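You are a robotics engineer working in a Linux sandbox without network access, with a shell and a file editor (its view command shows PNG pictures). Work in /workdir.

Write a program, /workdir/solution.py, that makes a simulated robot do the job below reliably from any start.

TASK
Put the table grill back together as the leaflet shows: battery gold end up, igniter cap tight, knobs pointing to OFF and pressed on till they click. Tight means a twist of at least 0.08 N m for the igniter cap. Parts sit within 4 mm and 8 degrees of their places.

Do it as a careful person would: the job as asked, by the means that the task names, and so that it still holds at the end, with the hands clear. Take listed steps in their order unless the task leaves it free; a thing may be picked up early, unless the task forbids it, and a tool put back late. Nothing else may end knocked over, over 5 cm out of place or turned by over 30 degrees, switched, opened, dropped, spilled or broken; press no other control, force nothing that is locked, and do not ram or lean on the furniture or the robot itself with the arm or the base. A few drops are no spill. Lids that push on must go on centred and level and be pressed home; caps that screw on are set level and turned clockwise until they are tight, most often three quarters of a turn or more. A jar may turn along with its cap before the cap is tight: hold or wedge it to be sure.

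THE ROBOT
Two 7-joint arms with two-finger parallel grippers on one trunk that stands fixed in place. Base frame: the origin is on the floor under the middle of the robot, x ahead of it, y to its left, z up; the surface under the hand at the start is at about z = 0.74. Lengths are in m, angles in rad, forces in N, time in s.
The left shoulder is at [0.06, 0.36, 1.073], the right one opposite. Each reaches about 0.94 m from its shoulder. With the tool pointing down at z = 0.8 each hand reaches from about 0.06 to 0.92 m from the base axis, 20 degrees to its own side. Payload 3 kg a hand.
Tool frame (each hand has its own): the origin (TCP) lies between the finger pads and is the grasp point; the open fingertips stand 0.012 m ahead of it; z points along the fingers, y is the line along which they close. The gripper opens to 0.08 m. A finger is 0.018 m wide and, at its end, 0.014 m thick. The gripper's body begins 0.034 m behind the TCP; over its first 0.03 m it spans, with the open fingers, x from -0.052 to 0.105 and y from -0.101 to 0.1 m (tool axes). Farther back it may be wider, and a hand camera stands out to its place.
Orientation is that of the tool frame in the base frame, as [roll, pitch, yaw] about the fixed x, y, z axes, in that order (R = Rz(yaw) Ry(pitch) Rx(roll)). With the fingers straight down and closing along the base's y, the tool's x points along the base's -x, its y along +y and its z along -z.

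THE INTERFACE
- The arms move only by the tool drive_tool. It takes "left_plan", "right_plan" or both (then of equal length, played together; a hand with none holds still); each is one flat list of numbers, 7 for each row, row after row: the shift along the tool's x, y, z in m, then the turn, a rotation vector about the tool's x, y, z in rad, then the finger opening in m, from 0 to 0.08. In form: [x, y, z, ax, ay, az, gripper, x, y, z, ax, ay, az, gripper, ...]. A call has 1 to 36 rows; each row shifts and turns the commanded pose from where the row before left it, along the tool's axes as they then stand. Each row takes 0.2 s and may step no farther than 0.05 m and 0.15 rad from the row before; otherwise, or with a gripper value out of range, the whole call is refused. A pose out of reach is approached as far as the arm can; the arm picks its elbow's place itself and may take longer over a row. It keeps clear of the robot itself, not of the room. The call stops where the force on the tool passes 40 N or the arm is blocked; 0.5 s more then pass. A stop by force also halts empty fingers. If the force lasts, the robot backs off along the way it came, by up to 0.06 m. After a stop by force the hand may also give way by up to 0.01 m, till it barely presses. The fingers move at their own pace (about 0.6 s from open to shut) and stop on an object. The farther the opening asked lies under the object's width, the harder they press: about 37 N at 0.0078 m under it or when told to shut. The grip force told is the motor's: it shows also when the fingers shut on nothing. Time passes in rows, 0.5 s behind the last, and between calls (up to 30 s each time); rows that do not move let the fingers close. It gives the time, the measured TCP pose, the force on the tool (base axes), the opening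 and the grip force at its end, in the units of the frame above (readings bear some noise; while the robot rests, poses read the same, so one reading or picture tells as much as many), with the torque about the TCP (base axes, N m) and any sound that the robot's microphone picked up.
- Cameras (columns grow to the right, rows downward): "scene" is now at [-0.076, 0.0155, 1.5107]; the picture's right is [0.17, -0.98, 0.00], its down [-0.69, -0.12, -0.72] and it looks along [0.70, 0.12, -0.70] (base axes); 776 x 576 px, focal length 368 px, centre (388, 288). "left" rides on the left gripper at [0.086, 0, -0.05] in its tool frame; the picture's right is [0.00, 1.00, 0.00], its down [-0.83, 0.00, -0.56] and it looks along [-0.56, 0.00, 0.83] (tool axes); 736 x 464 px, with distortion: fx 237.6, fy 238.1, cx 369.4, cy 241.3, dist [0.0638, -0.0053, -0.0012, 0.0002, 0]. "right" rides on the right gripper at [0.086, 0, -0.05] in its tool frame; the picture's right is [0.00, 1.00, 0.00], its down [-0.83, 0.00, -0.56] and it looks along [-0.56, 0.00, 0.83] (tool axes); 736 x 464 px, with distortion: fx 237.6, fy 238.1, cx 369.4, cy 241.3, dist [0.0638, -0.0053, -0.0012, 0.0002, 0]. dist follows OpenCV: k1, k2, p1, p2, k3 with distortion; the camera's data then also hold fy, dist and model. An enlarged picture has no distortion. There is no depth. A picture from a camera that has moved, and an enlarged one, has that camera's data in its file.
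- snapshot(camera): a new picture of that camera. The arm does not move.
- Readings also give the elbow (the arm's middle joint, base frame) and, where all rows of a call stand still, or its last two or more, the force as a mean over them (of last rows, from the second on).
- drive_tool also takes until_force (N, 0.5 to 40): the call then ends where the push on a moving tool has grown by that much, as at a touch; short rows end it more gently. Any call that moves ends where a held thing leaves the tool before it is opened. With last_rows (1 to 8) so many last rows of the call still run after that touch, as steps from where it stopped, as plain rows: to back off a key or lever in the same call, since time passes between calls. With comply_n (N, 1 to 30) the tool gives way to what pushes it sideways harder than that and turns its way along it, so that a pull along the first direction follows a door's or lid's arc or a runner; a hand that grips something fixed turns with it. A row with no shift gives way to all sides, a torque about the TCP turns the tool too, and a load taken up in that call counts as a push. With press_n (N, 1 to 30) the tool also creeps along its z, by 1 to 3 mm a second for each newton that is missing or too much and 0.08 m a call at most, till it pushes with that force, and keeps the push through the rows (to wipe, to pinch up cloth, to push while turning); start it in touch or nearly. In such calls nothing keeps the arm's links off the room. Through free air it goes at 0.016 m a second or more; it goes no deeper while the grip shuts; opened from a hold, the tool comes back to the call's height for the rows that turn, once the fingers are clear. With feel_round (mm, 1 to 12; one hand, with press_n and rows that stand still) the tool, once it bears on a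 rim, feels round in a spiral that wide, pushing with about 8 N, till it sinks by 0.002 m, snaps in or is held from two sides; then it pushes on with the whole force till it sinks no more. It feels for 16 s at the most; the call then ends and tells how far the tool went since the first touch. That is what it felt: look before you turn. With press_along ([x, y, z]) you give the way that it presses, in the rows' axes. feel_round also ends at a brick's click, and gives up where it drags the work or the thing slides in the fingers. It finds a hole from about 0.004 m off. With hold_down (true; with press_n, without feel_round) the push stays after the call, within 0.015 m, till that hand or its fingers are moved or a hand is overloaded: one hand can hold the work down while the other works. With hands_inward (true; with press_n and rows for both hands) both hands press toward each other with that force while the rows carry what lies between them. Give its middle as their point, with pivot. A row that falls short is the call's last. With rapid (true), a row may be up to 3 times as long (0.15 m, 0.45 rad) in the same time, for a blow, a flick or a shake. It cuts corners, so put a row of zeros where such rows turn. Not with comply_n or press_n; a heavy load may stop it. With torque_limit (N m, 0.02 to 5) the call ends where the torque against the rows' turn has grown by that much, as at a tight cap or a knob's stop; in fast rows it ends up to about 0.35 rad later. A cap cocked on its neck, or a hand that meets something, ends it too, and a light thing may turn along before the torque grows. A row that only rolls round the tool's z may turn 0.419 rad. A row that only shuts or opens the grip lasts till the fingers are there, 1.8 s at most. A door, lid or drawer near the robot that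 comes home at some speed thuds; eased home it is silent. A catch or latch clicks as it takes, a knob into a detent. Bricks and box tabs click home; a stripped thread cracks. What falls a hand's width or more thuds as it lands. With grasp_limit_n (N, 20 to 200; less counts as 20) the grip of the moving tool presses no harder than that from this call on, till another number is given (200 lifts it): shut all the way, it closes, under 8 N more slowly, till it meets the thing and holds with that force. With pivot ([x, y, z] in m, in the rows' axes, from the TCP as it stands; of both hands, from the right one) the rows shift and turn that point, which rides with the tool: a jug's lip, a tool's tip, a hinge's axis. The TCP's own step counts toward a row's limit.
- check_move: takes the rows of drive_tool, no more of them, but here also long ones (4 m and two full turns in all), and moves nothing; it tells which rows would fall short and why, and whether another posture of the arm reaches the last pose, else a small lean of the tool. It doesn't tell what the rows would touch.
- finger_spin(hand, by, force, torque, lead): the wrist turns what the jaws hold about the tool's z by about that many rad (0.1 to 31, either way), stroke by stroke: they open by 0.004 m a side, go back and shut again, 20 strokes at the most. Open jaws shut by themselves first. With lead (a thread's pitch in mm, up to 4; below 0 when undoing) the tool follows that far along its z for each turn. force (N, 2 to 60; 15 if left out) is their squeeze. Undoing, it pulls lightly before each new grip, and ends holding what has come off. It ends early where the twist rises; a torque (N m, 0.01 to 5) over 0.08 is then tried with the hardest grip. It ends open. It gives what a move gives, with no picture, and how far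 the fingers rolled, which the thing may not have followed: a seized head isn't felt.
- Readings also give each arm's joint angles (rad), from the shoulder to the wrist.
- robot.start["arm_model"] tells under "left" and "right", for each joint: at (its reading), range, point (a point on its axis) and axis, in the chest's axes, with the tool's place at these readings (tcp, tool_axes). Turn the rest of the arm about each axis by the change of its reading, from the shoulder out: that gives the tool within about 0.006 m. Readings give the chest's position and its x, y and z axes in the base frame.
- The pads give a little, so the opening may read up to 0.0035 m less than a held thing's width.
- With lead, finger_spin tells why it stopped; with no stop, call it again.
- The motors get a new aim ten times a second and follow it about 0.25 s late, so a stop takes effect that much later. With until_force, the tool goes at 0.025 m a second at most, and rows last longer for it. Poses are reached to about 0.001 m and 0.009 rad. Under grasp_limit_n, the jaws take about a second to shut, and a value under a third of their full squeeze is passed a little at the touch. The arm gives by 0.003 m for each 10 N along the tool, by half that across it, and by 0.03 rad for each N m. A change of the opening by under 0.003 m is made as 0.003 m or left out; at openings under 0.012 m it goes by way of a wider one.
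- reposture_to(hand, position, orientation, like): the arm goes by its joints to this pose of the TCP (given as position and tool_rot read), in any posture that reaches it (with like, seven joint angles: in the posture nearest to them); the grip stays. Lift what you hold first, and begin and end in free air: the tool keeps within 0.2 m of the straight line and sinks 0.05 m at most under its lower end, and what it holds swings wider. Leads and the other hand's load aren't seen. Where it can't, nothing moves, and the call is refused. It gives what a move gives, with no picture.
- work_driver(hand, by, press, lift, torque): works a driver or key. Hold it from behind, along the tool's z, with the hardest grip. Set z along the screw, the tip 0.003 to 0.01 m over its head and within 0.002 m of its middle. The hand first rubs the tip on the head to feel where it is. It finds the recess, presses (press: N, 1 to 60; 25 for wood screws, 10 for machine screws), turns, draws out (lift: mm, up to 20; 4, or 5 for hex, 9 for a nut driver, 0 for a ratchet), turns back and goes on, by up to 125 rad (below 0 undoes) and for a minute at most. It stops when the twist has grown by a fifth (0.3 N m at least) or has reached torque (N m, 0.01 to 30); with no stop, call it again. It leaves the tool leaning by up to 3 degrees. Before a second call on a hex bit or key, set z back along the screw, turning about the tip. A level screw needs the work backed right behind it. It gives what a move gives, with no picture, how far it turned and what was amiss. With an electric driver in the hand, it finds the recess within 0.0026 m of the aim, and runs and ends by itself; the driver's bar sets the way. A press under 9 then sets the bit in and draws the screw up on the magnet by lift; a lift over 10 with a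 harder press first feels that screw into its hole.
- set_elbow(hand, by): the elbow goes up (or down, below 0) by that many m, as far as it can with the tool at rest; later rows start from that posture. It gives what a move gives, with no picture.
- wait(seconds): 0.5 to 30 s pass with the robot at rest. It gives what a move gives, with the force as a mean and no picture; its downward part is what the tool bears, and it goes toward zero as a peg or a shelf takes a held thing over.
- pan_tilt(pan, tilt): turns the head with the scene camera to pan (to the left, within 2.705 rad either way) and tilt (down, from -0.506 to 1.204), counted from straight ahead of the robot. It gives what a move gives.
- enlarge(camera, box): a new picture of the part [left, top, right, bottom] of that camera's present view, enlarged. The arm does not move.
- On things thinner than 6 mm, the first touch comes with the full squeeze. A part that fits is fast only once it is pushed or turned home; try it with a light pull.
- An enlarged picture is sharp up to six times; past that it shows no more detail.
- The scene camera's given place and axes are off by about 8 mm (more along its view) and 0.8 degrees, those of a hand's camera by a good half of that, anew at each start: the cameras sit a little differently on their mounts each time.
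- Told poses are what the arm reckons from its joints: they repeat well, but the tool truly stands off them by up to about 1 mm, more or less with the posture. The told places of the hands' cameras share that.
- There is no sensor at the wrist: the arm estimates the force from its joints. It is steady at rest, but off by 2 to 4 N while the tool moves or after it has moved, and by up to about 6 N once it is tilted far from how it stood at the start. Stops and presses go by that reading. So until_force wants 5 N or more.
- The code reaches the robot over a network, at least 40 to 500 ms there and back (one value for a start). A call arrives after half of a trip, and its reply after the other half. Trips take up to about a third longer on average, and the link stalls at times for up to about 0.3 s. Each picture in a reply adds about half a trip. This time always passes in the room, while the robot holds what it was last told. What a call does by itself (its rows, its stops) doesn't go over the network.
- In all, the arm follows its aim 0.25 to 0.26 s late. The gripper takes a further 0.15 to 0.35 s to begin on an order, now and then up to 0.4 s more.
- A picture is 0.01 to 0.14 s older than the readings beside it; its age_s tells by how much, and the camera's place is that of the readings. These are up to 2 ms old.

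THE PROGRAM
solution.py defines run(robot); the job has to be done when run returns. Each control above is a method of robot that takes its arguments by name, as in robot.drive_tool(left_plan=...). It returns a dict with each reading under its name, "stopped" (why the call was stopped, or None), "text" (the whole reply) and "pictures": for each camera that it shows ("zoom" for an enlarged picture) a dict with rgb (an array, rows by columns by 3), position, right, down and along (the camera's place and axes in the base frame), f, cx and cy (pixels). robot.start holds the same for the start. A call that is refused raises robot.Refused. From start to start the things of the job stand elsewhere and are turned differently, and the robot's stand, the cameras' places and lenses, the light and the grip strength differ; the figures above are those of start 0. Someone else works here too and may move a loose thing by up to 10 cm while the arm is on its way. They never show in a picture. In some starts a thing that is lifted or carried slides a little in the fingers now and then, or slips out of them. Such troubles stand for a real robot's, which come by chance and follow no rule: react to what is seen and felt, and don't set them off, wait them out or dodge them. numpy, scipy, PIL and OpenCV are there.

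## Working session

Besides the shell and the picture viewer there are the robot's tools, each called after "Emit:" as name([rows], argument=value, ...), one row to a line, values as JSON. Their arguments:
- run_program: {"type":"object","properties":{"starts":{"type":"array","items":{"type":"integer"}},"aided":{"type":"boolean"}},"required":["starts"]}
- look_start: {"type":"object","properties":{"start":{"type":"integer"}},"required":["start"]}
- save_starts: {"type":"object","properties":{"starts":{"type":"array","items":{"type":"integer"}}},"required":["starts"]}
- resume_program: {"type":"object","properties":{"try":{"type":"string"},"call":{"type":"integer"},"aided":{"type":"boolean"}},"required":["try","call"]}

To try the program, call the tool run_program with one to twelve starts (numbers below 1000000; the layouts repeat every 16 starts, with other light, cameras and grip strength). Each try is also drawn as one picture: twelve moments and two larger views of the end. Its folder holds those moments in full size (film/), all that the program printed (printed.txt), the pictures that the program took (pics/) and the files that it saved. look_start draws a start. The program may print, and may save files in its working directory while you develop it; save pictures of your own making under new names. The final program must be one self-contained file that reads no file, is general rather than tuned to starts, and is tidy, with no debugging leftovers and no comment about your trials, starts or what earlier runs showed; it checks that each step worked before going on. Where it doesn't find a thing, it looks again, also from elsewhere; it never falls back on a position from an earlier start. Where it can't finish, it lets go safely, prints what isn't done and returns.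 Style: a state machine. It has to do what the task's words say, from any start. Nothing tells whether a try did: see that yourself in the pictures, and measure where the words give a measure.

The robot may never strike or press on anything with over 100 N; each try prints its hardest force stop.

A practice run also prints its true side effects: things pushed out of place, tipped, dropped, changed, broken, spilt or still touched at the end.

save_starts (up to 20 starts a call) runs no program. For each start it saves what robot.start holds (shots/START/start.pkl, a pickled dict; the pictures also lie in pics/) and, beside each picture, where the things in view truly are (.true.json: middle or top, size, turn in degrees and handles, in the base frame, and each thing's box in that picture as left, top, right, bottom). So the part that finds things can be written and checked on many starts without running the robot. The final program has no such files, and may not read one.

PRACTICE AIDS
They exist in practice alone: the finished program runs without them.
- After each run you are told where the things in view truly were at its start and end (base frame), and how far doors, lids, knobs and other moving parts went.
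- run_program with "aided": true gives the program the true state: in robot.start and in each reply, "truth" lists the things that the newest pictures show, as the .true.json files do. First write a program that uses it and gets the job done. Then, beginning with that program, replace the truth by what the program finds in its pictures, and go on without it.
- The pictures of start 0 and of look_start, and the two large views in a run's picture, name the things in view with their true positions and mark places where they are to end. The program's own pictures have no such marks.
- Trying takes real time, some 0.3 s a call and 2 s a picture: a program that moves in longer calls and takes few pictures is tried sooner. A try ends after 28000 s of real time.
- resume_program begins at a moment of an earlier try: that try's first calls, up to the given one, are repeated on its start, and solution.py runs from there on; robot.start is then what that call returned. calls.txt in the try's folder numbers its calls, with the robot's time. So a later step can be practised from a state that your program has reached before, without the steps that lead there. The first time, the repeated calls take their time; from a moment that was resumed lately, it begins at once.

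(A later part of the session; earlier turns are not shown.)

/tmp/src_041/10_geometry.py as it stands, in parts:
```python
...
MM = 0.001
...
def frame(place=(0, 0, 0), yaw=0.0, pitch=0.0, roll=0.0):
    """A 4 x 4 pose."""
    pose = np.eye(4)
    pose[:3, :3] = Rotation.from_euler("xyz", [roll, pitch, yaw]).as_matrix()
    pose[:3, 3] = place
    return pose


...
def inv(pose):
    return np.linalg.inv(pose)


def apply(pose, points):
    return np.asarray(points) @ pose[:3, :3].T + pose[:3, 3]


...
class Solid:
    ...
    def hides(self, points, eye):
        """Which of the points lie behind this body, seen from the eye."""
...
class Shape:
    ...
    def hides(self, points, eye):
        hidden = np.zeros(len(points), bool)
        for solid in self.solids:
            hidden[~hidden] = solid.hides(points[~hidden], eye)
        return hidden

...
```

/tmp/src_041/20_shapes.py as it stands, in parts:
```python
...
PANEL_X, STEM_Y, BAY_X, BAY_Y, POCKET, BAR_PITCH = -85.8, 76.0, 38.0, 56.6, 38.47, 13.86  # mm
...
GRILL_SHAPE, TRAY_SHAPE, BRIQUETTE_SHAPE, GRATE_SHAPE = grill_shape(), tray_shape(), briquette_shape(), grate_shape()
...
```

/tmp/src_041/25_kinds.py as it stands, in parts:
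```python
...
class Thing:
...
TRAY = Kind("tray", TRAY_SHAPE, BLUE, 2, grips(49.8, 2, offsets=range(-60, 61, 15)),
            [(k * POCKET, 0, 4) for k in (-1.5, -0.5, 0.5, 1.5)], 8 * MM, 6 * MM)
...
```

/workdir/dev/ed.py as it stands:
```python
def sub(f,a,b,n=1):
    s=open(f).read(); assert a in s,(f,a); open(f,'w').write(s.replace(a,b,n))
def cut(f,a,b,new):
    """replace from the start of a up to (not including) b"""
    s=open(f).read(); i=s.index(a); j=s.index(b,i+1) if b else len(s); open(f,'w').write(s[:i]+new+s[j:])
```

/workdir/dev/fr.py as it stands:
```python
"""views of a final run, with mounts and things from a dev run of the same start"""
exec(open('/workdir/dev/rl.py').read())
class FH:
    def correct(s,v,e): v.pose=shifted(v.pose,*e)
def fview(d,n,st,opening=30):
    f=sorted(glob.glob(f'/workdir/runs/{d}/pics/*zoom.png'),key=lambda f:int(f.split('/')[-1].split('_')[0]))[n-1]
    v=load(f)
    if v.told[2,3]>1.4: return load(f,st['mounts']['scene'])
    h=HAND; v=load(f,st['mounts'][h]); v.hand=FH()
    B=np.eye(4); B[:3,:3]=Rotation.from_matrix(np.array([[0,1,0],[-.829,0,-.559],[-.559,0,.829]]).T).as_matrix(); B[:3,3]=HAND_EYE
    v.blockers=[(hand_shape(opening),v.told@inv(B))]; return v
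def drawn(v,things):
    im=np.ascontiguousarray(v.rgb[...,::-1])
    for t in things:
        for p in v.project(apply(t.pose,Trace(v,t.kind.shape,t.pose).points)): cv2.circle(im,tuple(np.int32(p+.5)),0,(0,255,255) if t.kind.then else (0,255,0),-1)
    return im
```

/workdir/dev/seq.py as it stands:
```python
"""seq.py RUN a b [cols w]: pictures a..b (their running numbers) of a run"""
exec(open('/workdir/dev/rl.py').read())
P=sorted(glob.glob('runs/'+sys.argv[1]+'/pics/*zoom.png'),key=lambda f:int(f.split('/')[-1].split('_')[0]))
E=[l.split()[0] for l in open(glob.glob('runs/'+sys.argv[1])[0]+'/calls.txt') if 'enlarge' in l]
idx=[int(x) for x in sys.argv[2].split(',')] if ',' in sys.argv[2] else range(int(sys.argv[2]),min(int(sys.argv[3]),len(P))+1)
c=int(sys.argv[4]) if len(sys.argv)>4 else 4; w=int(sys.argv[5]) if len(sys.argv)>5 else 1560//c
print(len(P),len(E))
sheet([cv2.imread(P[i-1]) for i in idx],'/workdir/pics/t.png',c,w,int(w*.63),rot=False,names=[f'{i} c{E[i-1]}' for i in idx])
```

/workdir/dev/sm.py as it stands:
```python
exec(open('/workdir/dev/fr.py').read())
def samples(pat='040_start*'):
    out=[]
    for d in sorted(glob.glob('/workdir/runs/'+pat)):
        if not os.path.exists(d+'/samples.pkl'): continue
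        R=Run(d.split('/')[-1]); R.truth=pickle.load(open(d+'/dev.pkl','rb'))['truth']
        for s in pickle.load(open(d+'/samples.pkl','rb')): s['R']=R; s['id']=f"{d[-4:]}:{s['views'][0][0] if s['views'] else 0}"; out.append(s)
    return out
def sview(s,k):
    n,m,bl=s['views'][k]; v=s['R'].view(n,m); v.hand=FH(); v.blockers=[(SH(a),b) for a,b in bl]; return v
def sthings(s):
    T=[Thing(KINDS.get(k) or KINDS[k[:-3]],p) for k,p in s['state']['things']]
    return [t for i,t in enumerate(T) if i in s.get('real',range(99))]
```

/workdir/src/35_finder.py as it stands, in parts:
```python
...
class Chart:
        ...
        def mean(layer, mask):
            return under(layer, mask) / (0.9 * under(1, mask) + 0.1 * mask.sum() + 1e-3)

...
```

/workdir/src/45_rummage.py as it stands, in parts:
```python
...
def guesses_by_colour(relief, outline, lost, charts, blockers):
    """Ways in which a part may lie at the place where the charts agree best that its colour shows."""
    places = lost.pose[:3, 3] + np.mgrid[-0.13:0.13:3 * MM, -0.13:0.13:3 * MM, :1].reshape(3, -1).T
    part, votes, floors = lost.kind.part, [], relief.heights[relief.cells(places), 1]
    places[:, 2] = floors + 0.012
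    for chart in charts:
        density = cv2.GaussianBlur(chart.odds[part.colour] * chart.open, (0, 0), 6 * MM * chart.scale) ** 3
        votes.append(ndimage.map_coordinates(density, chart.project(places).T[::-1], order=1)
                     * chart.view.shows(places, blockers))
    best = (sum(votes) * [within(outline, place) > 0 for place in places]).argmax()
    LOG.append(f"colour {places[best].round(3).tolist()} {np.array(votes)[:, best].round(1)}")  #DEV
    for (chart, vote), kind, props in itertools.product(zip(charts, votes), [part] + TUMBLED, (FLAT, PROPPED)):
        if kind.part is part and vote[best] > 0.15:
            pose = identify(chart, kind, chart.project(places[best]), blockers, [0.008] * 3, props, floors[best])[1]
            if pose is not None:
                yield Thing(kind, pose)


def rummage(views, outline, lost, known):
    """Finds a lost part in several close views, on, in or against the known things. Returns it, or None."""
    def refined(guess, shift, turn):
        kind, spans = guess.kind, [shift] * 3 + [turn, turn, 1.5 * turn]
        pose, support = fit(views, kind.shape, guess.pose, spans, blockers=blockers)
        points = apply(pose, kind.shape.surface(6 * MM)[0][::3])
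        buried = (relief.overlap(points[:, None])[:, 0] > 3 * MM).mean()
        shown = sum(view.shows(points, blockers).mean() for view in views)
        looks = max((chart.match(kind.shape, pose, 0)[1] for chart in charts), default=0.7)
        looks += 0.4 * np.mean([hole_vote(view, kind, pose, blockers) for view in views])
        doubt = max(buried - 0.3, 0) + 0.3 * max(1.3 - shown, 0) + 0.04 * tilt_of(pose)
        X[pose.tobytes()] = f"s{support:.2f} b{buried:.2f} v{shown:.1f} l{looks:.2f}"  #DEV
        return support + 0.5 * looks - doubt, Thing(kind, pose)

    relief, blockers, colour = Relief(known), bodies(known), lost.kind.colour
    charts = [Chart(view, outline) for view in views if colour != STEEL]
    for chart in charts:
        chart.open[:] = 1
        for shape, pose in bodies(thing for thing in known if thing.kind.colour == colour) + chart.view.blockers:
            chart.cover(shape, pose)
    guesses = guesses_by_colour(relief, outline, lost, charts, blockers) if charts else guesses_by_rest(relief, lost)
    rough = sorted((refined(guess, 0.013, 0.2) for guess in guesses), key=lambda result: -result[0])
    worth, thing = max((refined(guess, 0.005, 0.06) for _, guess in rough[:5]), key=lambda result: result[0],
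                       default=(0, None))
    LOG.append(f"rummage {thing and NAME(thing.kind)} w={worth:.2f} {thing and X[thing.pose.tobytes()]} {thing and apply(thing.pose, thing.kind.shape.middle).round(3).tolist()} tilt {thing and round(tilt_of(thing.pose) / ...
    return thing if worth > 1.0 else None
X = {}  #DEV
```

View /workdir/pics/t.png

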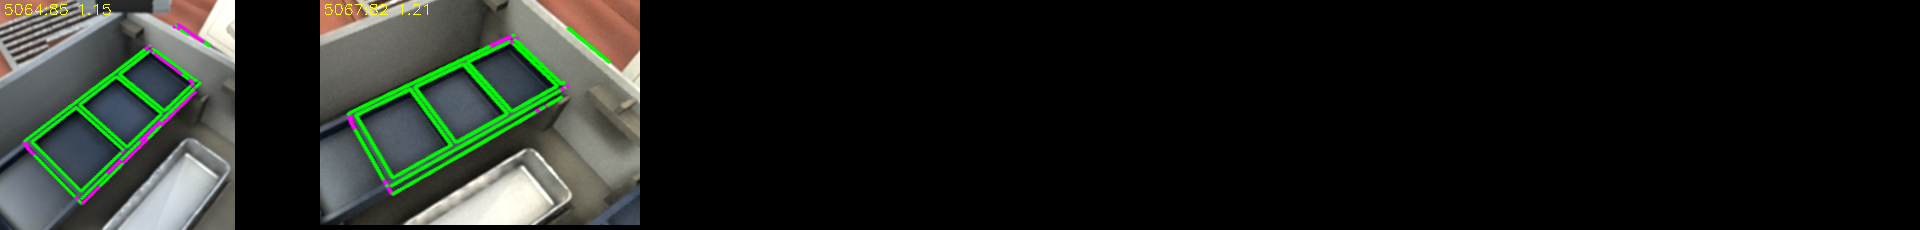

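```bash
cd /workdir && cat src/30_vision.py; cat src/20_shapes.py
```

```text
# ---------------------------------------------------------------- pictures

GLARE = 238  # brighter pixels have lost their colour and their detail


class View:
    """An enlarged picture (they have no distortion), the pose of its camera, and the hand that blocks part of it."""

    def __init__(self, picture, mount=np.eye(4)):
        self.rgb, self.hand, self.blockers = np.asarray(picture["rgb"]), None, []
        self.f, self.centre = picture["f"], np.array([picture["cx"], picture["cy"]]) - 0.5
        self.size = np.array(self.rgb.shape[1::-1])
        self.told = camera_pose(picture)
        self.pose = self.told @ mount
        self.tone = cv2.GaussianBlur(np.log(self.rgb.astype(np.float32) + 25), (0, 0), 1.0)

    def edge_gaps(self):
        """For each of eight directions, how far each pixel lies from an edge that faces that way."""
        dx, dy = (cv2.Sobel(self.tone, cv2.CV_32F, *order, scale=500) for order in ((1, 0), (0, 1)))
        strongest = (dx ** 2 + dy ** 2).argmax(2)[..., None]
        dx, dy = (np.take_along_axis(slope, strongest, 2)[..., 0] for slope in (dx, dy))
        edges = cv2.Canny(dx.astype(np.int16), dy.astype(np.int16), 50, 90, L2gradient=True) > 0
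        sector = np.arctan2(dy, dx) * 8 / math.pi
        return np.array([cv2.distanceTransform(np.uint8(~edges | (np.abs((sector - k + 4) % 8 - 4) > 1.1)),
                                               cv2.DIST_L2, 3) for k in range(8)])

    def project(self, points):
        local = apply(inv(self.pose), points)
        return self.centre + self.f * local[..., :2] / np.maximum(local[..., 2:], 1e-3)

    def inside(self, pixels, border=0):
        return ((pixels > border) & (pixels < self.size - 1 - border)).all(-1)

    def shows(self, points, blockers):
        """Which of the points are in the picture, and not behind the hand or other bodies."""
        shown = self.inside(self.project(points), 4)
        for shape, pose in [*blockers, *self.blockers]:
            shown[shown] = ~shape.hides(apply(inv(pose), points[shown]), apply(inv(pose), self.pose[:3, 3]))
        return shown

    def ground(self, pixels, z):
        """Where the rays through these pixels meet the height z."""
        pixels = np.atleast_2d(pixels)
        rays = np.c_[(pixels - self.centre) / self.f, np.ones(len(pixels))] @ self.pose[:3, :3].T
        return self.pose[:3, 3] + rays * ((z - self.pose[2, 3]) / np.minimum(rays[:, 2:], -1e-3))

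    def scale(self, points):
        """Pixels per metre at a point, or at each of several."""
        return self.f / np.maximum(apply(inv(self.pose), points)[..., 2], 0.02)


def camera_pose(picture):
    pose = np.eye(4)
    pose[:3, :3] = Rotation.from_matrix(np.array([picture[k] for k in ("right", "down", "along")]).T).as_matrix()
    pose[:3, 3] = picture["position"]
    return pose


class Trace:
    """The visible edge samples of a shape in a view, to be matched with the picture's edges."""

    def __init__(self, view, shape, pose, blockers=(), most=900):
        self.view, index = view, shape.seen_from(apply(inv(pose), view.pose[:3, 3]))
        index = index[view.shows(apply(pose, shape.points[index]), blockers)]
        self.index = index[np.linspace(0, len(index) - 1, min(most, len(index))).astype(int)]
        self.points, self.along = shape.points[self.index], shape.along[self.index]
        self.scale = view.scale(apply(pose, self.points))

    def scan(self, pose, reach):
        """Contrast peaks across each edge, up to reach pixels to both sides."""
        self.pixels = self.view.project(apply(pose, self.points))
        tangent = unit(self.view.project(apply(pose, self.points + MM * self.along)) - self.pixels)
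        self.normal = tangent[:, ::-1] * [1, -1]
        steps, profile = np.arange(-math.ceil(reach) - 2, math.ceil(reach) + 3), 0
        for slide in (-3, -1, 1, 3):
            spots = (self.pixels + slide * tangent)[:, None] + steps[:, None] * self.normal[:, None]
            profile = profile + cv2.remap(self.view.tone, spots.astype(np.float32), None, cv2.INTER_LINEAR,
                                          borderMode=cv2.BORDER_REPLICATE) / 4
        self.glare = profile[..., 1].min(1) > math.log(GLARE + 25)
        slope = np.linalg.norm(np.gradient(profile, axis=1), axis=2)
        before, after = np.roll(slope, 1, 1), np.roll(slope, -1, 1)
        peak = (slope > before) & (slope >= after)
        peak[:, [0, -1]] = False
        self.fine = steps + np.where(peak, 0.5 * (after - before) / (2 * slope - before - after + 1e-9), 0)
        self.peaks = np.where(peak, slope ** 2 / (slope ** 2 + 0.035 ** 2), 0)

    def match(self, pose, reach):
        """Ties each sample to the likeliest edge of the picture within reach (m)."""
        reach = np.maximum(reach * self.scale, 2.0)[:, None]
        self.scan(pose, reach.max())
        best = (self.peaks * np.exp(-2 * (self.fine / reach) ** 2)).argmax(1)
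        rows = np.arange(len(best))
        self.weight = self.peaks[rows, best]
        self.found = self.pixels + self.fine[rows, best][:, None] * self.normal

    def misses(self, pose):
        """How far (m) each sample lies from the edge that it is tied to."""
        return ((self.view.project(apply(pose, self.points)) - self.found) * self.normal).sum(1) / self.scale

    def hits(self, pose):
        """Which of the samples lie on a clear edge. Those in glare count half."""
        limit = np.maximum(0.4 * MM, 1.2 / self.scale)
        self.match(pose, 2 * limit)
        return np.maximum((np.abs(self.misses(pose)) < limit) & (self.weight > 0.2), self.glare / 2)

    def linearise(self, pose, nudged, size):
        """Notes how the samples move toward each of some poses, a small share (size) of the way out."""
        self.scan(pose, 0)
        self.rates = np.array([self.view.project(apply(other, self.points)) - self.pixels for other in nudged]) / size
        return (self.rates * self.normal).sum(2)

    def scores(self, grid, blur):
        """How near to edges the samples lie, for each mix (a row of the grid) of those moves."""
        sector = np.rint(np.arctan2(*self.normal.T[::-1]) * 8 / math.pi).astype(int) % 8
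        u, v = (np.clip(self.pixels[:, k] + grid @ self.rates[..., k] + 0.5, 0, self.view.size[k] - 1).astype(int)
                for k in (0, 1))
        return np.exp(-0.5 * (self.view.edge_gaps[sector, v, u] / blur) ** 2).sum(1)


def traces_of(views, shape, pose, blockers, most):
    traces = [Trace(view, shape, pose, blockers, most // len(views)) for view in views]
    return [trace for trace in traces if len(trace.index) >= 25]


def search(traces, pose, pivot, spans):
    """The best pose within some shifts and turns (spans, along the axes of the pivot frame), coarse to fine."""
    def moved(twist):
        return pivot @ nudge(twist) @ inv(pivot) @ pose

    axes = np.diag(spans)[spans > 0]
    across = np.hstack([trace.linearise(pose, [moved(1e-3 * axis) for axis in axes], 1e-3) for trace in traces])
    sweeps = np.sqrt(np.mean(across ** 2, axis=1)) + 1e-6
    step = finest = max(0.3 * MM * max(trace.scale.mean() for trace in traces), 0.8)
    while np.prod(2 * np.ceil(sweeps / step) + 1) > 16000:
        step *= 1.15
    counts = np.ceil(sweeps / step).astype(int)
    grid, cell = np.array(list(itertools.product(*[np.linspace(-1, 1, 2 * n + 1) for n in counts]))), 1 / counts
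    while True:
        scores = np.hstack([sum(trace.scores(batch, 0.6 * (step + finest)) for trace in traces)
                            for batch in batches(grid, 500)]) / across.shape[1]
        grid = grid[np.argsort(0.01 * (grid ** 2).sum(1) - scores)[:40]]
        if step <= finest:
            return moved(grid[0] @ axes)
        step, cell = step / 2, cell / 2
        around = np.array(list(itertools.product((-1, 0, 1), repeat=len(axes)))) * cell
        grid = np.unique((grid[:, None] + around).reshape(-1, len(axes)).round(6), axis=0)


def settle(views, shape, pose, guess, play, blockers, pivot):
    """Draws a pose onto the nearest edges, held to the guess by springs as soft as the play."""
    def moved(values):
        return pivot @ nudge(values @ np.diag(play)[play > 0]) @ inv(pivot) @ guess

    def misses(pose):
        return np.concatenate([trace.misses(pose) for trace in traces])

    values = twist_of(inv(pivot) @ pose @ inv(guess) @ pivot)[play > 0] / play[play > 0]
    traces, springs = traces_of(views, shape, pose, blockers, 900), np.eye(len(values))
    if not traces:
        return pose, 0.0
    for reach in (1.4 * MM, 0.9 * MM, 0.6 * MM):
        for trace in traces:
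            trace.match(pose, reach)
        weight, scale = np.hstack([(trace.weight, trace.scale) for trace in traces])
        blur = np.maximum(reach / 4, 0.6 / scale)
        for _ in range(4):
            now = misses(pose)
            rates = np.array([misses(moved(values + 0.01 * axis)) - now for axis in springs]) / 0.01
            pulls = rates * weight / (1 + (now / blur) ** 2) / (4 * blur) ** 2
            values = values - np.linalg.solve(pulls @ rates.T + springs, pulls @ now + values)
            pose = moved(values)
    return pose, float(np.concatenate([trace.hits(pose) for trace in traces]).mean())


def likeliest(fits):
    """Of fits in the order of how likely they were beforehand, a later one wins only if it is clearly better."""
    return functools.reduce(lambda best, other: other if other[1] > best[1] + 0.05 else best, fits)


def fit(views, shape, guess, spans, slack=np.zeros(6), blockers=(), pivot=None):
    """Fits a shape to some pictures. Returns the pose and the share of its edges that were found.

    spans are the shifts and turns that are searched; slack is the play left in the other directions.
    """
    spans, pose = np.array(spans, float), guess
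    pivot = frame(apply(guess, shape.middle)) if pivot is None else pivot
    for part in (1, 0.2) if spans[3:].max() > 0.1 else (1,):
        traces = traces_of(views, shape, pose, blockers, 300)
        if not traces:
            return guess, 0.0
        pose = search(traces, pose, pose @ inv(guess) @ pivot, part * spans)
    play = np.maximum(spans, slack)
    return likeliest([settle(views, shape, guess, guess, np.minimum(play, [MM] * 3 + [0.02] * 3), blockers, pivot),
                      settle(views, shape, pose, guess, play, blockers, pivot)])


def blank_vote(view, shape, pose, blockers):
    """From -1 to 1: is the top of a shape free of edges?"""
    x, y, z = shape.high - [4 * MM, 4 * MM, 0]
    points = apply(pose, np.mgrid[-x:x:MM, -y:y:MM, z:1].reshape(3, -1).T)
    u, v = np.int32(view.project(points[view.shows(points, blockers)])).T
    votes = np.where(view.edge_gaps[:, v, u].min(0) > MM * view.scale(pose[:3, 3]), 1, -8)
    return max(votes[view.rgb[v, u, 1] < GLARE].sum() / len(points) - 0.4, -1)


def hole_vote(view, kind, pose, blockers):
    """Outlines hardly tell which way up a part lies. From -1 to 1: does a close view show holes where they belong?"""
    if kind.part in (CUP, TRAY) and kind.rest[2, 2] < -0.5:
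        return blank_vote(view, kind.shape, pose, blockers)
    holes = np.array({BURNER: BURNER_HOLES, BRIQUETTE: BRIQUETTE_HOLES}.get(kind.part, [])).reshape(-1, 6)
    pose = pose @ kind.rest
    points, normals = apply(pose, holes[:, :3] * MM), holes[:, 3:] @ pose[:3, :3].T
    points = points[((unit(view.pose[:3, 3] - points) * normals).sum(1) > 0.4) & view.shows(points, blockers)]
    if not len(points) or not view.hand:
        return 0.0
    spots = points[:, None] + np.array([-3.2, 3.2, -1, 0, 1])[:, None] * MM * pose[:3, 0]
    tones = cv2.remap(view.tone[..., 1], np.float32(view.project(spots)), None, cv2.INTER_LINEAR)
    return np.sign(tones[:, :2].min(1) - tones[:, 2:].min(1) - 0.05).sum() / (len(points) + len(holes) / 4)


# ---------------------------------------------------------------- the grill, its parts and the hand

PANEL_X, STEM_Y, BAY_X, BAY_Y, POCKET, BAR_PITCH = -85.8, 76.0, 38.0, 56.6, 38.47, 13.86  # mm
HOLDER_FLOOR = 4 * MM
# Where holes are, and which way they face
BURNER_HOLES = [(x, 8.9 * y, 18.7, 0, y, 0.87) for x in np.linspace(-40.2, 55.2, 16) for y in (0.5, -0.5)]
BRIQUETTE_HOLES = [(x, y, 23.6, 0, 0, 1) for x in (4, -4) for y in (6, -6)]


def chamfered(x0, x1, y0, y1, z0, z1, dx=0.0, dy=0.0, traced="all"):
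    """A wall whose top is cut back by dx at the side x1 and by dy at the side y1."""
    cut_x, cut_y = x1 - math.copysign(dx, x1 - x0), y1 - math.copysign(dy, y1 - y0)
    return Solid([oblong(abs(x - x0), abs(y - y0), z, (x0 + x) / 2, (y0 + y) / 2)
                  for x, y, z in ((x1, y1, z0), (x1, y1, z1 - 3), (cut_x, cut_y, z1))], STEEL, traced)


def grill_shape():
    """The origin lies on the table under the middle; x points to the back, where OFF is."""
    solids = [box(-121.5, -46, -115.2, 115.2, 10, 59.6, traced="top"),
              box(-46, 122, -115.9, 115.9, 10, 28, traced="none"),
              box(-11, 87, -21.3, 21.3, 28, 31.9, traced="top"),
              post([(11, 59.8), (11, 71.8)], BLACK, x=PANEL_X),
              post([(9.1, 71.8), (9.1, 72)], BLACK, "top", x=PANEL_X)]
    for side in (1, -1):
        y = side * STEM_Y
        solids += [chamfered(-46, 122, side * 115.9, side * 111.9, 28, 97, dy=1.7, traced="top"),
                   post([(8, 59.6), (8, 61)], BLACK, "top", PANEL_X, y),
                   post([(3.1, 61), (3.1, 69.6), (2.05, 71.6)], GOLD, "outline", PANEL_X, y, 16),
                   Solid([[[-68.5, y, z], [-63, y - 2.6, z], [-63, y + 2.6, z]] for z in (59.6, 59.9)], RED, "top")]
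    for outer, wall, edge, notch in ((-46, -42, -31.9, 10.75), (122, 118, 107.9, 5.85)):
        solids += [chamfered(outer, wall, -115.9, 115.9, 28, 97, dx=1.7, traced="top"),
                   box(wall, edge, -17.9, 17.9, 82.1, 87.5), box(wall, edge, -1.4, 1.4, 87.5, 96, traced="none")]
        for side in (1, -1):
            solids += [box(wall, edge, side * 93.9, side * 111.9, 82.1, 87.5)]
            solids += [chamfered(wall, edge, side * y0, side * y1, 28, top, dy=2) for y0, y1, top in (
                (26.7, 30.6, 62.5), (86.6, 82.6, 62.5), (30.6, BAY_Y - notch, 54.6), (82.6, BAY_Y + notch, 54.6))]
    return Shape(solids, 2.0)


def tray_shape():
    solids = [box(-78.5, 78.5, -25, 25, 0, 4, BLUE, "outline")]
    solids += [box(-78.5, 78.5, side * 21.7, side * 25, 4, 11.7, BLUE) for side in (1, -1)]
    return Shape(solids + [box(k * POCKET - 1.55, k * POCKET + 1.55, -21.7, 21.7, 4, 11.7, BLUE) for k in range(-2, 3)])


def briquette_shape():
    body = Solid([oblong(30, 37.5, 0), oblong(33, 40.8, 3.3), oblong(33, 40.8, 17.2), oblong(18.3, 24.5, 23.5)], BEIGE)
    return Shape([body] + [post([(1.8, 23.5), (1.8, 23.7)], BLACK, "top", x, y, 12)
                           for x, y, *_ in BRIQUETTE_HOLES], 1.0)


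def grate_shape():
    """The handle is on the side -y."""
    solids = [box(-35, 35, -51.2, -45.8, 19.4, 33.4)]
    for end in (1, -1):
        solids += [box(end * 71.6, end * 78.4, -53.8, 53.8, 0, 5.8),
                   box(end * 30, end * 35, -51.2, -45.8, 6, 19.4, traced="none")]
    return Shape(solids + [rod([(1.8, -72), (1.8, 72)], (k - 3.5) * BAR_PITCH, 5.1, 12, 0.3) for k in range(8)])


GRILL_SHAPE, TRAY_SHAPE, BRIQUETTE_SHAPE, GRATE_SHAPE = grill_shape(), tray_shape(), briquette_shape(), grate_shape()
TABLE_SHAPE = Shape([box(-350, 350, -600, 600, -30, 0, TABLE)], 6.0)
LEAFLET_SHAPE = Shape([Solid([oblong(1, 420, 3), oblong(1, 420, 257, 159)], STEEL, "outline")], 4.0)
CUP_SHAPE = Shape([Solid([oblong(89.7, 35.8, z, corner=4.4) for z in (0, 21.6)], traced="top"),
                   Solid([oblong(86.8, 33.3, z, corner=3.1) for z in (21.6, 21.8)], traced="top")])
BURNER_SHAPE = Shape([box(-78.3, -56.9, -9.6, 9.6, 0, 20.4, GOLD), box(64.2, 78.4, -4.7, 4.7, 0, 14.4),
                      rod([(8.9, -56.9), (8.9, 61.6), (7.8, 64.2)], 0, 11, 24, 0.6)])
BATTERY_SHAPE = Shape([post([(5.3, 0), (6.8, 1.5), (6.8, 34.2)], GREEN, "outline"),
                       post([(6.9, 34.5), (6.9, 49.2)], GOLD), post([(2.6, 49.2), (2.6, 50.7)], count=16)], 1.0)
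HOLDER_SHAPE = Shape([box(-22.4, 22.4, -22.4, 22.4, 0, 19.7, WOOD)])
CAP_SHAPE = Shape([post([(15.45, 0), (15.45, 25.8), (14, 28.9)], BLACK), post([(9, 29.1), (8.55, 32)], RED)], 1.0)
KNOB_SHAPE = Shape([post([(17, 0), (17, 11.6)], BLACK), box(1.9, 15.3, -2.15, 2.15, 27.2, 27.4, traced="top"),
                    Solid([oblong(31.4, 11, 11.6, corner=1), oblong(31.4, 11, 26.2, corner=1),
                           oblong(29.4, 9, 27.2, corner=0.3)], BLACK, "outline")], 1.0)


@functools.cache
def hand_shape(opening):
    """The palm and the fingers at an opening (mm), in the tool's axes. Only the black pads are traced."""
    solids = [Solid([oblong(37, 200, -34), oblong(43, 203, -40), oblong(64, 204, -100)], traced="none")]
    for side in (1, -1):
        for colour, rings in ((BLACK, [(17.4, 0, 9.4, 9.9), (17.4, 0, 9.4, -5.3)]),
                              (STEEL, [(16.4, 9.9, 14, 9.9), (16.4, 9.9, 15.5, -5)]),
                              (STEEL, [(17.4, 8.2, 15.5, -5), (21, 17, 26, -23)]),
                              (STEEL, [(21, 17, 26, -23), (21, 17, 26, -34)])):
            solids.append(Solid([oblong(width, outer - inner, z, 0, side * (opening + inner + outer) / 2)
                                 for width, inner, outer, z in rings], colour, "all" if colour == BLACK else "none"))
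    return Shape(solids, 1.0)


@functools.cache
def hand_hull(opening):
    """Points, with normals, on the room that the hand needs at an opening (mm)."""
    camera = [(95, -43), (113, -69), (87, -88), (68, -60)]
    finger = [(17.6, 0, 14.2, 13.4), (21, 4, 25.4, -23), (21, 4, 26, -34)]
    parts = [Solid([oblong(width, outer - inner, z, 0, side * (opening + inner + outer) / 2)
                    for width, inner, outer, z in finger]).surface(3 * MM) for side in (1, -1)]
    parts += [solid.surface(6 * MM) for solid in (
        Solid([oblong(38, 203, -32.3), oblong(46, 206, -40), oblong(68, 208, -100)]), box(-55, -26, -21, 21, -82, -43),
        box(25, 80, -12, 12, -90, -64), Solid([[[x, y, z] for x, z in camera] for y in (-16, 16)]))]
    parts.append(post([(50, -100), (95, -118), (95, -165)], count=16).surface(15 * MM))
    return tuple(map(np.vstack, zip(*parts)))
```

```bash
cd /workdir && cat src/10_geometry.py src/25_kinds.py
```

```text
"""Puts a table grill back together, in the order of its leaflet.

The grill and its parts are modelled as sets of convex solids. They are spotted by colour in the scene camera's
pictures and placed exactly by fitting their edges in the hand cameras' pictures. A planner chooses a hand and a grip
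that have reach and room at both ends of a move; where there are none, it first shifts, slides or rights the part.
Assembly, at the end of this file, is the state machine that does the job and checks each step.
"""
import functools
import itertools
import math
import time
from dataclasses import dataclass, field, replace

import cv2
import numpy as np
from scipy import ndimage
from scipy.optimize import least_squares
from scipy.spatial.transform import Rotation

MM = 0.001
DEG = math.pi / 180
TABLE_Z = 0.74
TABLE, STEEL, BEIGE, BLUE, BLACK, GOLD, RED, GREEN, WOOD = range(9)


# ---------------------------------------------------------------- frames

def frame(place=(0, 0, 0), yaw=0.0, pitch=0.0, roll=0.0):
    """A 4 x 4 pose."""
    pose = np.eye(4)
    pose[:3, :3] = Rotation.from_euler("xyz", [roll, pitch, yaw]).as_matrix()
    pose[:3, 3] = place
    return pose


def nudge(twist):
    """The pose of a shift (three numbers) and a rotation vector (three more)."""
    pose = np.eye(4)
    pose[:3, :3] = Rotation.from_rotvec(twist[3:]).as_matrix()
    pose[:3, 3] = twist[:3]
    return pose


def twist_of(pose):
    return np.r_[pose[:3, 3], Rotation.from_matrix(pose[:3, :3]).as_rotvec()]


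def inv(pose):
    return np.linalg.inv(pose)


def apply(pose, points):
    return np.asarray(points) @ pose[:3, :3].T + pose[:3, 3]


def shifted(pose, x=0.0, y=0.0, z=0.0):
    """The pose moved along the axes of the frame that it is given in."""
    moved = pose.copy()
    moved[:3, 3] += (x, y, z)
    return moved


def yaw_of(pose):
    return math.atan2(pose[1, 0], pose[0, 0])


def tilt_of(pose):
    return math.acos(np.clip(pose[2, 2], -1, 1))


def wrap(angle):
    return (angle + math.pi) % (2 * math.pi) - math.pi


def unit(vectors):
    return vectors / (np.linalg.norm(vectors, axis=-1, keepdims=True) + 1e-12)


def apart(a, b):
    """Distance and angle between two poses."""
    twist = twist_of(inv(a) @ b)
    return np.linalg.norm(twist[:3]), np.linalg.norm(twist[3:])


def batches(array, size):
    """An array in pieces of up to that size, which take less memory to work on."""
    return np.array_split(array, len(array) // size + 1)


# ---------------------------------------------------------------- shapes (written in mm)

class Solid:
    """A convex body through a stack of outlines with equally many corners.

    traced says which edges pictures are matched with ("all", "top", "outline" or "none"), weight how much they count.
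    """

    def __init__(self, rings, colour=STEEL, traced="all", weight=1.0):
        rings = np.array(rings, float) * MM
        self.colour, self.traced, self.weight, (self.levels, self.count) = colour, traced, weight, rings.shape[:2]
        self.corners = rings.reshape(-1, 3)
        self.middle = self.corners.mean(0)
        self.radius = np.linalg.norm(self.corners - self.middle, axis=1).max()
        low, high = rings[:-1], rings[1:]
        sides = np.cross(np.roll(low, -1, 1) - high, np.roll(high, -1, 1) - low).reshape(-1, 3)
        ends = [np.cross(ring, np.roll(ring, -1, 0)).sum(0) for ring in rings[[0, -1]]]
        normals, anchors = unit(np.vstack([sides, ends])), np.vstack([*low, rings[0, 0], rings[-1, 0]])
        self.normals = normals * np.sign(((anchors - self.middle) * normals).sum(1))[:, None]
        self.offsets = (self.normals * anchors).sum(1)

    def edges(self):
        """Each traced edge as its two corners and its two faces."""
        n, top = self.count, self.levels - 1
        levels = {"none": [], "top": [top]}.get(self.traced, range(self.levels))
        for level, i in itertools.product(levels, range(n)):
            here = level * n + i
            yield here, level * n + (i + 1) % n, here - n if level else -2, here if level < top else -1
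            if level < top:
                yield here, here + n, here, level * n + (i - 1) % n

    def surface(self, spacing):
        """Points all over the body, and the normals there."""
        rings, n = self.corners.reshape(self.levels, self.count, 3), self.count
        patches = [(rings[level, [i, (i + 1) % n]], rings[level + 1, [i, (i + 1) % n]], level * n + i)
                   for level in range(self.levels - 1) for i in range(n)]
        patches += [(rings[level, [i, i + 1]], rings[level, [n - 1 - i, n - 2 - i]], face)
                    for level, face in ((0, -2), (-1, -1)) for i in range((n - 1) // 2)]
        points, normals = [], []
        for near, far, face in patches:
            rails = np.linspace(near, far, 1 + math.ceil(np.linalg.norm(far - near, axis=1).max() / spacing))
            width = np.linalg.norm(rails[:, 1] - rails[:, 0], axis=1).max()
            points.append(np.linspace(rails[:, 0], rails[:, 1], 1 + math.ceil(width / spacing)).reshape(-1, 3))
            normals.append(np.tile(self.normals[face], (len(points[-1]), 1)))
        points, normals = np.vstack(points), np.vstack(normals)
        kept = np.unique(np.rint(np.c_[points / (0.6 * spacing), normals]), axis=0, return_index=True)[1]
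        return points[kept], normals[kept]

    def contains(self, points):
        return (points @ self.normals.T < self.offsets).all(1)

    def hides(self, points, eye):
        """Which of the points lie behind this body, seen from the eye."""
        rays, hidden = eye - points, np.zeros(len(points), bool)
        near = np.linalg.norm(np.cross(unit(rays), self.middle - points), axis=1) < self.radius
        rate = rays[near] @ self.normals.T + 1e-15
        cross = (self.offsets - 0.08 * MM - points[near] @ self.normals.T) / rate
        enter = np.where(rate < 0, cross, 0).max(1, initial=0)
        hidden[near] = enter < np.where(rate > 0, cross, 1).min(1, initial=1)
        return hidden


def oblong(length, width, z, x=0.0, y=0.0, corner=0.0):
    """A level outline, with round corners if a radius is given."""
    points = []
    for quarter, (sx, sy) in enumerate([(1, 1), (-1, 1), (-1, -1), (1, -1)]):
        for angle in np.linspace(quarter, quarter + 1, 6 if corner else 1) * math.pi / 2:
            points.append([x + sx * (length / 2 - corner) + corner * math.cos(angle),
                           y + sy * (width / 2 - corner) + corner * math.sin(angle), z])
    return np.array(points)


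def circle(radius, z, x=0.0, y=0.0, count=32):
    angles = np.arange(count) * 2 * math.pi / count
    return np.c_[x + radius * np.cos(angles), y + radius * np.sin(angles), np.full(count, z)]


def box(x0, x1, y0, y1, z0, z1, colour=STEEL, traced="all"):
    return Solid([oblong(abs(x1 - x0), abs(y1 - y0), z, (x0 + x1) / 2, (y0 + y1) / 2) for z in (z0, z1)],
                 colour, traced)


def post(profile, colour=STEEL, traced="all", x=0.0, y=0.0, count=32):
    """An upright round body from pairs of radius and height."""
    return Solid([circle(radius, z, x, y, count) for radius, z in profile], colour, traced)


def rod(profile, y, z, count, weight):
    """A round body along x from pairs of radius and x."""
    return Solid([circle(radius, x, y, z, count)[:, [2, 0, 1]] for radius, x in profile], STEEL, "outline", weight)


class Shape:
    """A thing made of solids, with sample points along its edges."""

    def __init__(self, solids, spacing=1.5):
        self.solids, self.spacing = solids, spacing
        self.corners = np.vstack([solid.corners for solid in solids])
        rows, first = [], 0
        for number, solid in enumerate(solids):
            for a, b, face, other in solid.edges():
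                n, m = solid.normals[face], solid.normals[other]
                sharp = n @ m < 0.9 and solid.traced != "outline"
                count = max(1, round(np.linalg.norm(solid.corners[a] - solid.corners[b]) / MM / spacing * solid.weight))
                rows += [[first + a, first + b, (k + 0.5) / count, sharp, number, *n, *m] for k in range(count)]
            first += len(solid.corners)
        self.rows = np.array(rows).reshape(-1, 11)
        points, n, m = self.samples()[0], self.rows[:, 5:8], self.rows[:, 8:]
        free = np.ones(len(points), bool)
        for number, solid in enumerate(solids):
            for side in (n + m, n - m, m - n):
                free &= ~solid.contains(points + 0.15 * MM * unit(side)) | (self.rows[:, 4] == number)
        self.rows = self.rows[free]
        self.points, self.along = self.samples()
        self.low, self.high = self.corners.min(0), self.corners.max(0)
        self.middle = (self.low + self.high) / 2

    def turned_over(self, pose):
        """The same thing lying another way up, where more than the tops of its solids may show."""
        return Shape([Solid(apply(pose, solid.corners).reshape(solid.levels, -1, 3) / MM, solid.colour,
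                            "all" if solid.traced == "top" and np.ptp(solid.corners[:, 2]) > MM else solid.traced,
                            solid.weight) for solid in self.solids], self.spacing)

    def samples(self):
        a, b = (self.corners[self.rows[:, k].astype(int)] for k in (0, 1))
        return a + (b - a) * self.rows[:, 2:3], unit(b - a)

    @functools.cache
    def surface(self, spacing):
        """Points all over the thing, with their normals and colours."""
        parts = [solid.surface(spacing) for solid in self.solids]
        colours = [np.full(len(points), solid.colour) for solid, (points, _) in zip(self.solids, parts)]
        return *map(np.vstack, zip(*parts)), np.concatenate(colours)

    def hides(self, points, eye):
        hidden = np.zeros(len(points), bool)
        for solid in self.solids:
            hidden[~hidden] = solid.hides(points[~hidden], eye)
        return hidden

    def seen_from(self, eye):
        """The numbers of the samples that show as edges from there."""
        rays = unit(eye - self.points)
        a, b = (rays * self.rows[:, 5:8]).sum(1), (rays * self.rows[:, 8:]).sum(1)
        shown = (a * b < 0) | ((self.rows[:, 3] > 0) & (np.minimum(a, b) > 0.12))
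        index = np.flatnonzero(shown & (np.abs((rays * self.along).sum(1)) < 0.96))
        return index[~self.hides(self.points[index], eye)]



# ---------------------------------------------------------------- how the parts are held and where they go

FINGERS_DOWN = np.diag([-1.0, 1.0, -1.0])
TIP = 12.4 * MM


def tool_pose(place, heading=0.0, roll=0.0, lean=0.0):
    """Fingers down and closing along y; then leant about that line (tips forward), rolled and turned."""
    pose = frame(place)
    pose[:3, :3] = Rotation.from_euler("ZXY", [heading, roll, -lean]).as_matrix() @ FINGERS_DOWN
    return pose


@dataclass(eq=False)
class Grip:
    pose: np.ndarray  # of the tool, in the part's axes
    width: float
    opening: float
    cost: float


@dataclass(eq=False)
class Kind:
    """A sort of thing, lying a certain way up."""
    name: str
    shape: Shape
    colour: int  # by which it is spotted
    turns: int = 1  # it is the same again after this share of a full turn
    grips: list = field(default_factory=list)
    tops: list = field(default_factory=list)  # spots (mm) by which fingertips can slide it along
    entry: float = 0.0  # this far over its seat it first meets its guides
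    drop: float = 0.0  # it may be let go this far over its seat
    makeshifts: list = field(default_factory=list)  # grips for when none of the proper ones will do
    then: "Kind" = None  # if the part has tumbled: how it lies after the next turn toward upright,
    tipping: np.ndarray = None  # the pose, in the axes of that, in which it is let go,
    rest: np.ndarray = field(default_factory=frame)  # and the part's own axes

    @property
    def part(self):
        return self.then.part if self.then else self

    def likes(self, pose):
        """The poses that are as good as this one."""
        return [pose @ frame(yaw=2 * math.pi * k / self.turns) for k in range(self.turns)]


@dataclass(eq=False)
class Thing:
    kind: Kind
    pose: np.ndarray
    tries: int = 0  # to move it


def corners_of(thing):
    return apply(thing.pose, thing.kind.shape.corners)


def bodies(things):
    return [(thing.kind.shape, thing.pose) for thing in things]


def grips(width, floor, yaws=(0,), offsets=(0,), leans=range(-35, 36, 5), y=0.0, balance=0.0, cost=0.0):
    """Grips across a width (mm) with the fingers' lowest corner at the height floor, offset along the part's x."""
    made = []
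    for yaw, offset, lean, gap in itertools.product(yaws, offsets, leans, (6, 3.5)):
        sine = math.sin(lean * DEG)
        tips = frame([offset * MM, y * MM, 0], yaw * DEG) @ tool_pose(
            [8 * sine * MM, 0, (floor + 9 * abs(sine)) * MM], lean=lean * DEG)
        made.append(Grip(tips @ frame([0, 0, -TIP]), width * MM, max(width + 2 * gap, 13) * MM,
                         cost + (lean / 30) ** 2 + ((offset - balance) / 45) ** 2 + 0.4 * (gap < 6)))
    return made


def rolled(upright, height, angle):
    """The same grips, also rolled both ways round a tube that lies along x at that height (mm)."""
    axis = frame([0, 0, height * MM])
    return [Grip(axis @ frame(roll=roll) @ inv(axis) @ grip.pose, grip.width, grip.opening, grip.cost + abs(roll))
            for grip in upright for roll in (0, angle * DEG, -angle * DEG)]


def tumbled(then, up, short, turns, proper, makeshifts=()):
    """The kind of a part that lies with its direction up on top.

    A turn that raises the side +x makes it lie as then; it falls the last degrees (short) by itself.
    """
    up, next_up = unit(np.array(up, float)), then.rest[2, :3]
    across, rest = unit(np.cross(up, next_up)), np.eye(4)
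    rest[:3, :3] = np.cross(across, up), across, up
    corners = apply(rest, then.part.shape.corners)
    rest[:3, 3] = -corners.min(0) - np.ptp(corners, axis=0) * [0.5, 0.5, 0]
    shape, tipping = then.part.shape.turned_over(rest), then.rest @ inv(rest) @ frame(pitch=short * DEG)
    tipping[2, 3] -= apply(tipping, shape.corners)[:, 2].min()
    tops = [(0, 0, shape.high[2] / MM)] if shape.high[2] < 0.05 else []
    return Kind(then.name, shape, then.colour, turns, proper, tops, 0, 4 * MM, makeshifts, then, tipping, rest)


def turning_grips(width, floor, *offsets, y=0.0):
    return grips(width, floor, (0, 180), offsets, range(-55, 56, 5), y, offsets[0])


GRILL = Kind("grill", GRILL_SHAPE, STEEL, makeshifts=grips(22, 62, offsets=(PANEL_X,), balance=PANEL_X))
LEAFLET = Kind("leaflet", LEAFLET_SHAPE, STEEL)
HOLDER = Kind("battery holder", HOLDER_SHAPE, WOOD, 4)
CUP = Kind("grease cup", CUP_SHAPE, STEEL, 2, grips(35.8, 8, offsets=range(-30, 31, 10)), [(0, 0, 1)],
           4 * MM, 12 * MM, rolled(grips(41, 12, offsets=(-38, -30, 30, 38)), 15, 12))
BURNER = Kind("burner", BURNER_SHAPE, GOLD, 1,
              rolled(grips(17.9, 6.5, (0, 180), range(-42, 29, 14), balance=-10), 11, 8), [(-10, 0, 20)],
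              23 * MM, 19 * MM, grips(19.4, 6, (0, 180), (-66,)))
TRAY = Kind("tray", TRAY_SHAPE, BLUE, 2, grips(49.8, 2, offsets=range(-60, 61, 15)),
            [(k * POCKET, 0, 4) for k in (-1.5, -0.5, 0.5, 1.5)], 8 * MM, 6 * MM)
BRIQUETTE = Kind("briquette", BRIQUETTE_SHAPE, BEIGE, 2,
                 grips(40.9, 7, offsets=(-8, 0, 8)) + grips(33.1, 7, (90,), cost=0.5),
                 [(0, y, 23.5) for y in (0, 4, -4)], 8 * MM, 4.5 * MM,
                 [grip for yaw in range(0, 180, 10)
                  for grip in grips(np.abs(frame(yaw=yaw * DEG)[0, :2]) @ (40.9, 33.1), 7, (yaw,), cost=0.5)])
GRATE = Kind("grate", GRATE_SHAPE, STEEL, 1, grips(5.2, 17, (0, 180), range(-24, 25, 12), y=-48.6),
             [(0, 14, 7.1), (55, 14, 7.1), (-55, 14, 7.1)], 10 * MM, 2 * MM)
BATTERY = Kind("battery", BATTERY_SHAPE, GREEN, 24, grips(14, 37), [], 39 * MM, 15 * MM)
CAP = Kind("igniter cap", CAP_SHAPE, BLACK, 24, grips(30.9, 13), [], 11 * MM)
KNOB = Kind("knob", KNOB_SHAPE, BLACK, 1, grips(11, 13, (0, 180)), [(0, 0, 27.2)], 10 * MM, 0,
            grips(34, 2.5, range(0, 360, 15), cost=0.5))
RAKE_GRIPS = [grip for grip in grips(5.2, 17, (0, 180), (-24, 24), range(-50, 51, 5), y=-48.6)
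              if grip.pose[0, 2] * np.sign(grip.pose[0, 3]) < -0.2]
CUP_ON_END = tumbled(CUP, (1, 0, 0), 0, 1, turning_grips(35.8, 58, 5))
BURNER_ON_END = tumbled(BURNER, (1, 0, 0), 0, 1, turning_grips(17.9, 116, 5))
TRAY_ON_END = tumbled(TRAY, (1, 0, 0), 0, 1, turning_grips(49.8, 116, 8))
BRIQUETTE_ON_SIDE = tumbled(BRIQUETTE, (1, 0, 0), 15, 1, turning_grips(40.9, 11, 5), grips(23.5, 10, (90, 270)))
CAP_ON_SIDE = tumbled(CAP, (1, 0, 0), 10, 1, turning_grips(30.9, 4, 3), grips(32, 4, (90, 270)))
TUMBLED = [
    CUP_ON_END, BURNER_ON_END, TRAY_ON_END, BRIQUETTE_ON_SIDE, CAP_ON_SIDE,
    tumbled(CUP_ON_END, (0, 1, 0), 0, 2, turning_grips(21.8, 20, 37), grips(21.8, 22, offsets=(-37, 0, 37))),
    tumbled(CUP_ON_END, (0, 0, -1), 0, 2, turning_grips(35.8, 4, 15, 30), CUP.grips),
    tumbled(TRAY_ON_END, (0, 0, -1), 0, 2, turning_grips(49.8, 2, 25, 45), TRAY.grips),
    *(tumbled(BURNER_ON_END, up, 0, 1, turning_grips(17.9, 2, 25, 45, y=-0.8 * up[1]),
              grips(17.9, 3, (0, 180), (-40, -10), y=-0.8 * up[1])) for up in ((0, 1, 0), (0, -1, 0), (0, 0, -1))),
    tumbled(BRIQUETTE, (0, 1, 0), 15, 1, turning_grips(33.1, 14, 5), grips(23.5, 14, (90, 270))),
    tumbled(BRIQUETTE_ON_SIDE, (0, 0, -1), 5, 2, turning_grips(40.9, 5, 7), grips(33.1, 7, (90,))),
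    tumbled(CAP_ON_SIDE, (0, 0, -1), 10, 24, turning_grips(30.9, 10, 1)),
    tumbled(BATTERY, (1, 0, 0), 0, 1, turning_grips(14, 1.5, 14),
            grips(14, 3, (0, 180), range(-24, 25, 12)) + grips(50.7, 2, (90, 270))),
    *(tumbled(KNOB, (0, side * 0.785, -0.62), 43, 1, turning_grips(34, 7, 2), grips(34, 7, (90, 270)))
      for side in (1, -1)),
    *(tumbled(KNOB, (side, 0, 0), 30, 1, turning_grips(34, 7, -6), grips(27.2, 7, (90, 270))) for side in (1, -1))]


@dataclass(eq=False)
class Seat:
    kind: Kind
    pose: np.ndarray  # in the axes of the grill, or of the part on the seat that it lies in
    within: "Seat" = None
    thing: Thing = None


def leaflet_seats():
    """Every part's place, in the order of the leaflet's steps."""
    def seat(kind, x, y, z, yaw=0.0, within=None):
        return Seat(kind, frame(np.array([x, y, z]) * MM, yaw), within)

    trays = [seat(TRAY, BAY_X, y, 54.8) for y in (BAY_Y, -BAY_Y)]
    return [seat(CUP, BAY_X, 0, 28), seat(BURNER, BAY_X, BAY_Y, 31), seat(BURNER, BAY_X, -BAY_Y, 31), *trays,
            *[seat(BRIQUETTE, (k - 1.5) * POCKET, 0, 4, within=tray) for tray in trays for k in range(4)],
            seat(GRATE, BAY_X, BAY_Y, 87.8, math.pi), seat(GRATE, BAY_X, -BAY_Y, 87.8),
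            seat(BATTERY, PANEL_X, 0, 33.5), seat(CAP, PANEL_X, 0, 60),
            seat(KNOB, PANEL_X, STEM_Y, 61.5), seat(KNOB, PANEL_X, -STEM_Y, 61.5)]
```

```bash
cd /workdir && cat > /tmp/e.py <<'EOF'
exec(open('dev/ed.py').read())
sub('src/45_rummage.py','''            if pose is not None:
                yield Thing(kind, pose)
''','''            for pockets in () if pose is None else (0, 1, -1) if kind is TRAY else (0,):
                yield Thing(kind, pose @ frame([pockets * POCKET * MM, 0, 0]))
''')
sub('src/45_rummage.py','''        shown = sum(view''','''        local = apply(inv(known[0].pose), points)
        walled_off = GRILL_SHAPE.hides(0.85 * local + 0.15 * local.mean(0), local.mean(0)).mean()
        shown = sum(view''')
sub('src/45_rummage.py','''doubt = max(buried - 0.3, 0) + 0.3''','''doubt = max(buried - 0.3, 0) + 2 * walled_off + 0.3''')
sub('src/45_rummage.py','''b{buried:.2f} v''','''b{buried:.2f} p{walled_off:.2f} v''')
sub('src/45_rummage.py','default=0.7)','default=0.5)')
sub('src/45_rummage.py','worth > 1.0 else','worth > 0.9 else')
sub('src/45_rummage.py','''on, in or against the known things. Returns it, or None."""''','''on, in or against the known things (the grill first); or None."""''')
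EOF
python3 /tmp/e.py && (time timeout 560 python3 dev/t_rum.py tray) 2>&1 | tail -20
```

```text
5064:85 tray OK w=1.15 s0.89 b0.09 p0.00 v1.9 l0.52 err=1 at [38. 62. 65.] tilt 9  50s
5064:90 tray none
5067:82 tray OK w=1.19 s0.89 b0.10 p0.00 v2.1 l0.59 err=1 at [38. 58. 61.] tilt 0  77s

real	1m18.516s
user	2m7.580s
sys	0m0.316s
```

```bash
cd /workdir && cat > /tmp/q.py <<'EOF'
exec(open('/workdir/dev/sm.py').read())
for s in samples():
    if s['id']=='5064:90':
        print(s['pose'][:3,3].round(3), [(t['name'],np.round(t['centre'],3)) for t in s['R'].truth[s['scene']] if 'tray' in t['name']], [v[0] for v in s['views']], s['scene'])
        print([(k,p[:3,3].round(3)) for k,p in s['state']['things'] if 'tray' in k or 'grill' in k], s.get('real'))
EOF
python3 /tmp/q.py; python3 dev/seq.py 040_start5064 90,91,92,93 0 4 480; (nohup python3 dev/t_rum.py briquette knob cap battery cup burner > /tmp/rum_all.txt 2>&1 &) ; cp pics/t.png pics/u.png
```

```text
[0.794 0.18  0.855] [('briquette tray', array([0.762, 0.144, 0.805])), ('briquette tray', array([0.803, 0.229, 0.746]))] [90, 91, 92] 93
[('grill', array([0.726, 0.08 , 0.741])), ('tray', array([0.762, 0.138, 0.796]))] [0, 1, 2, 3, 4, 5, 6, 7, 8, 9, 10, 11, 12, 13, 14, 15, 16, 17, 18, 19]
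100 100
```

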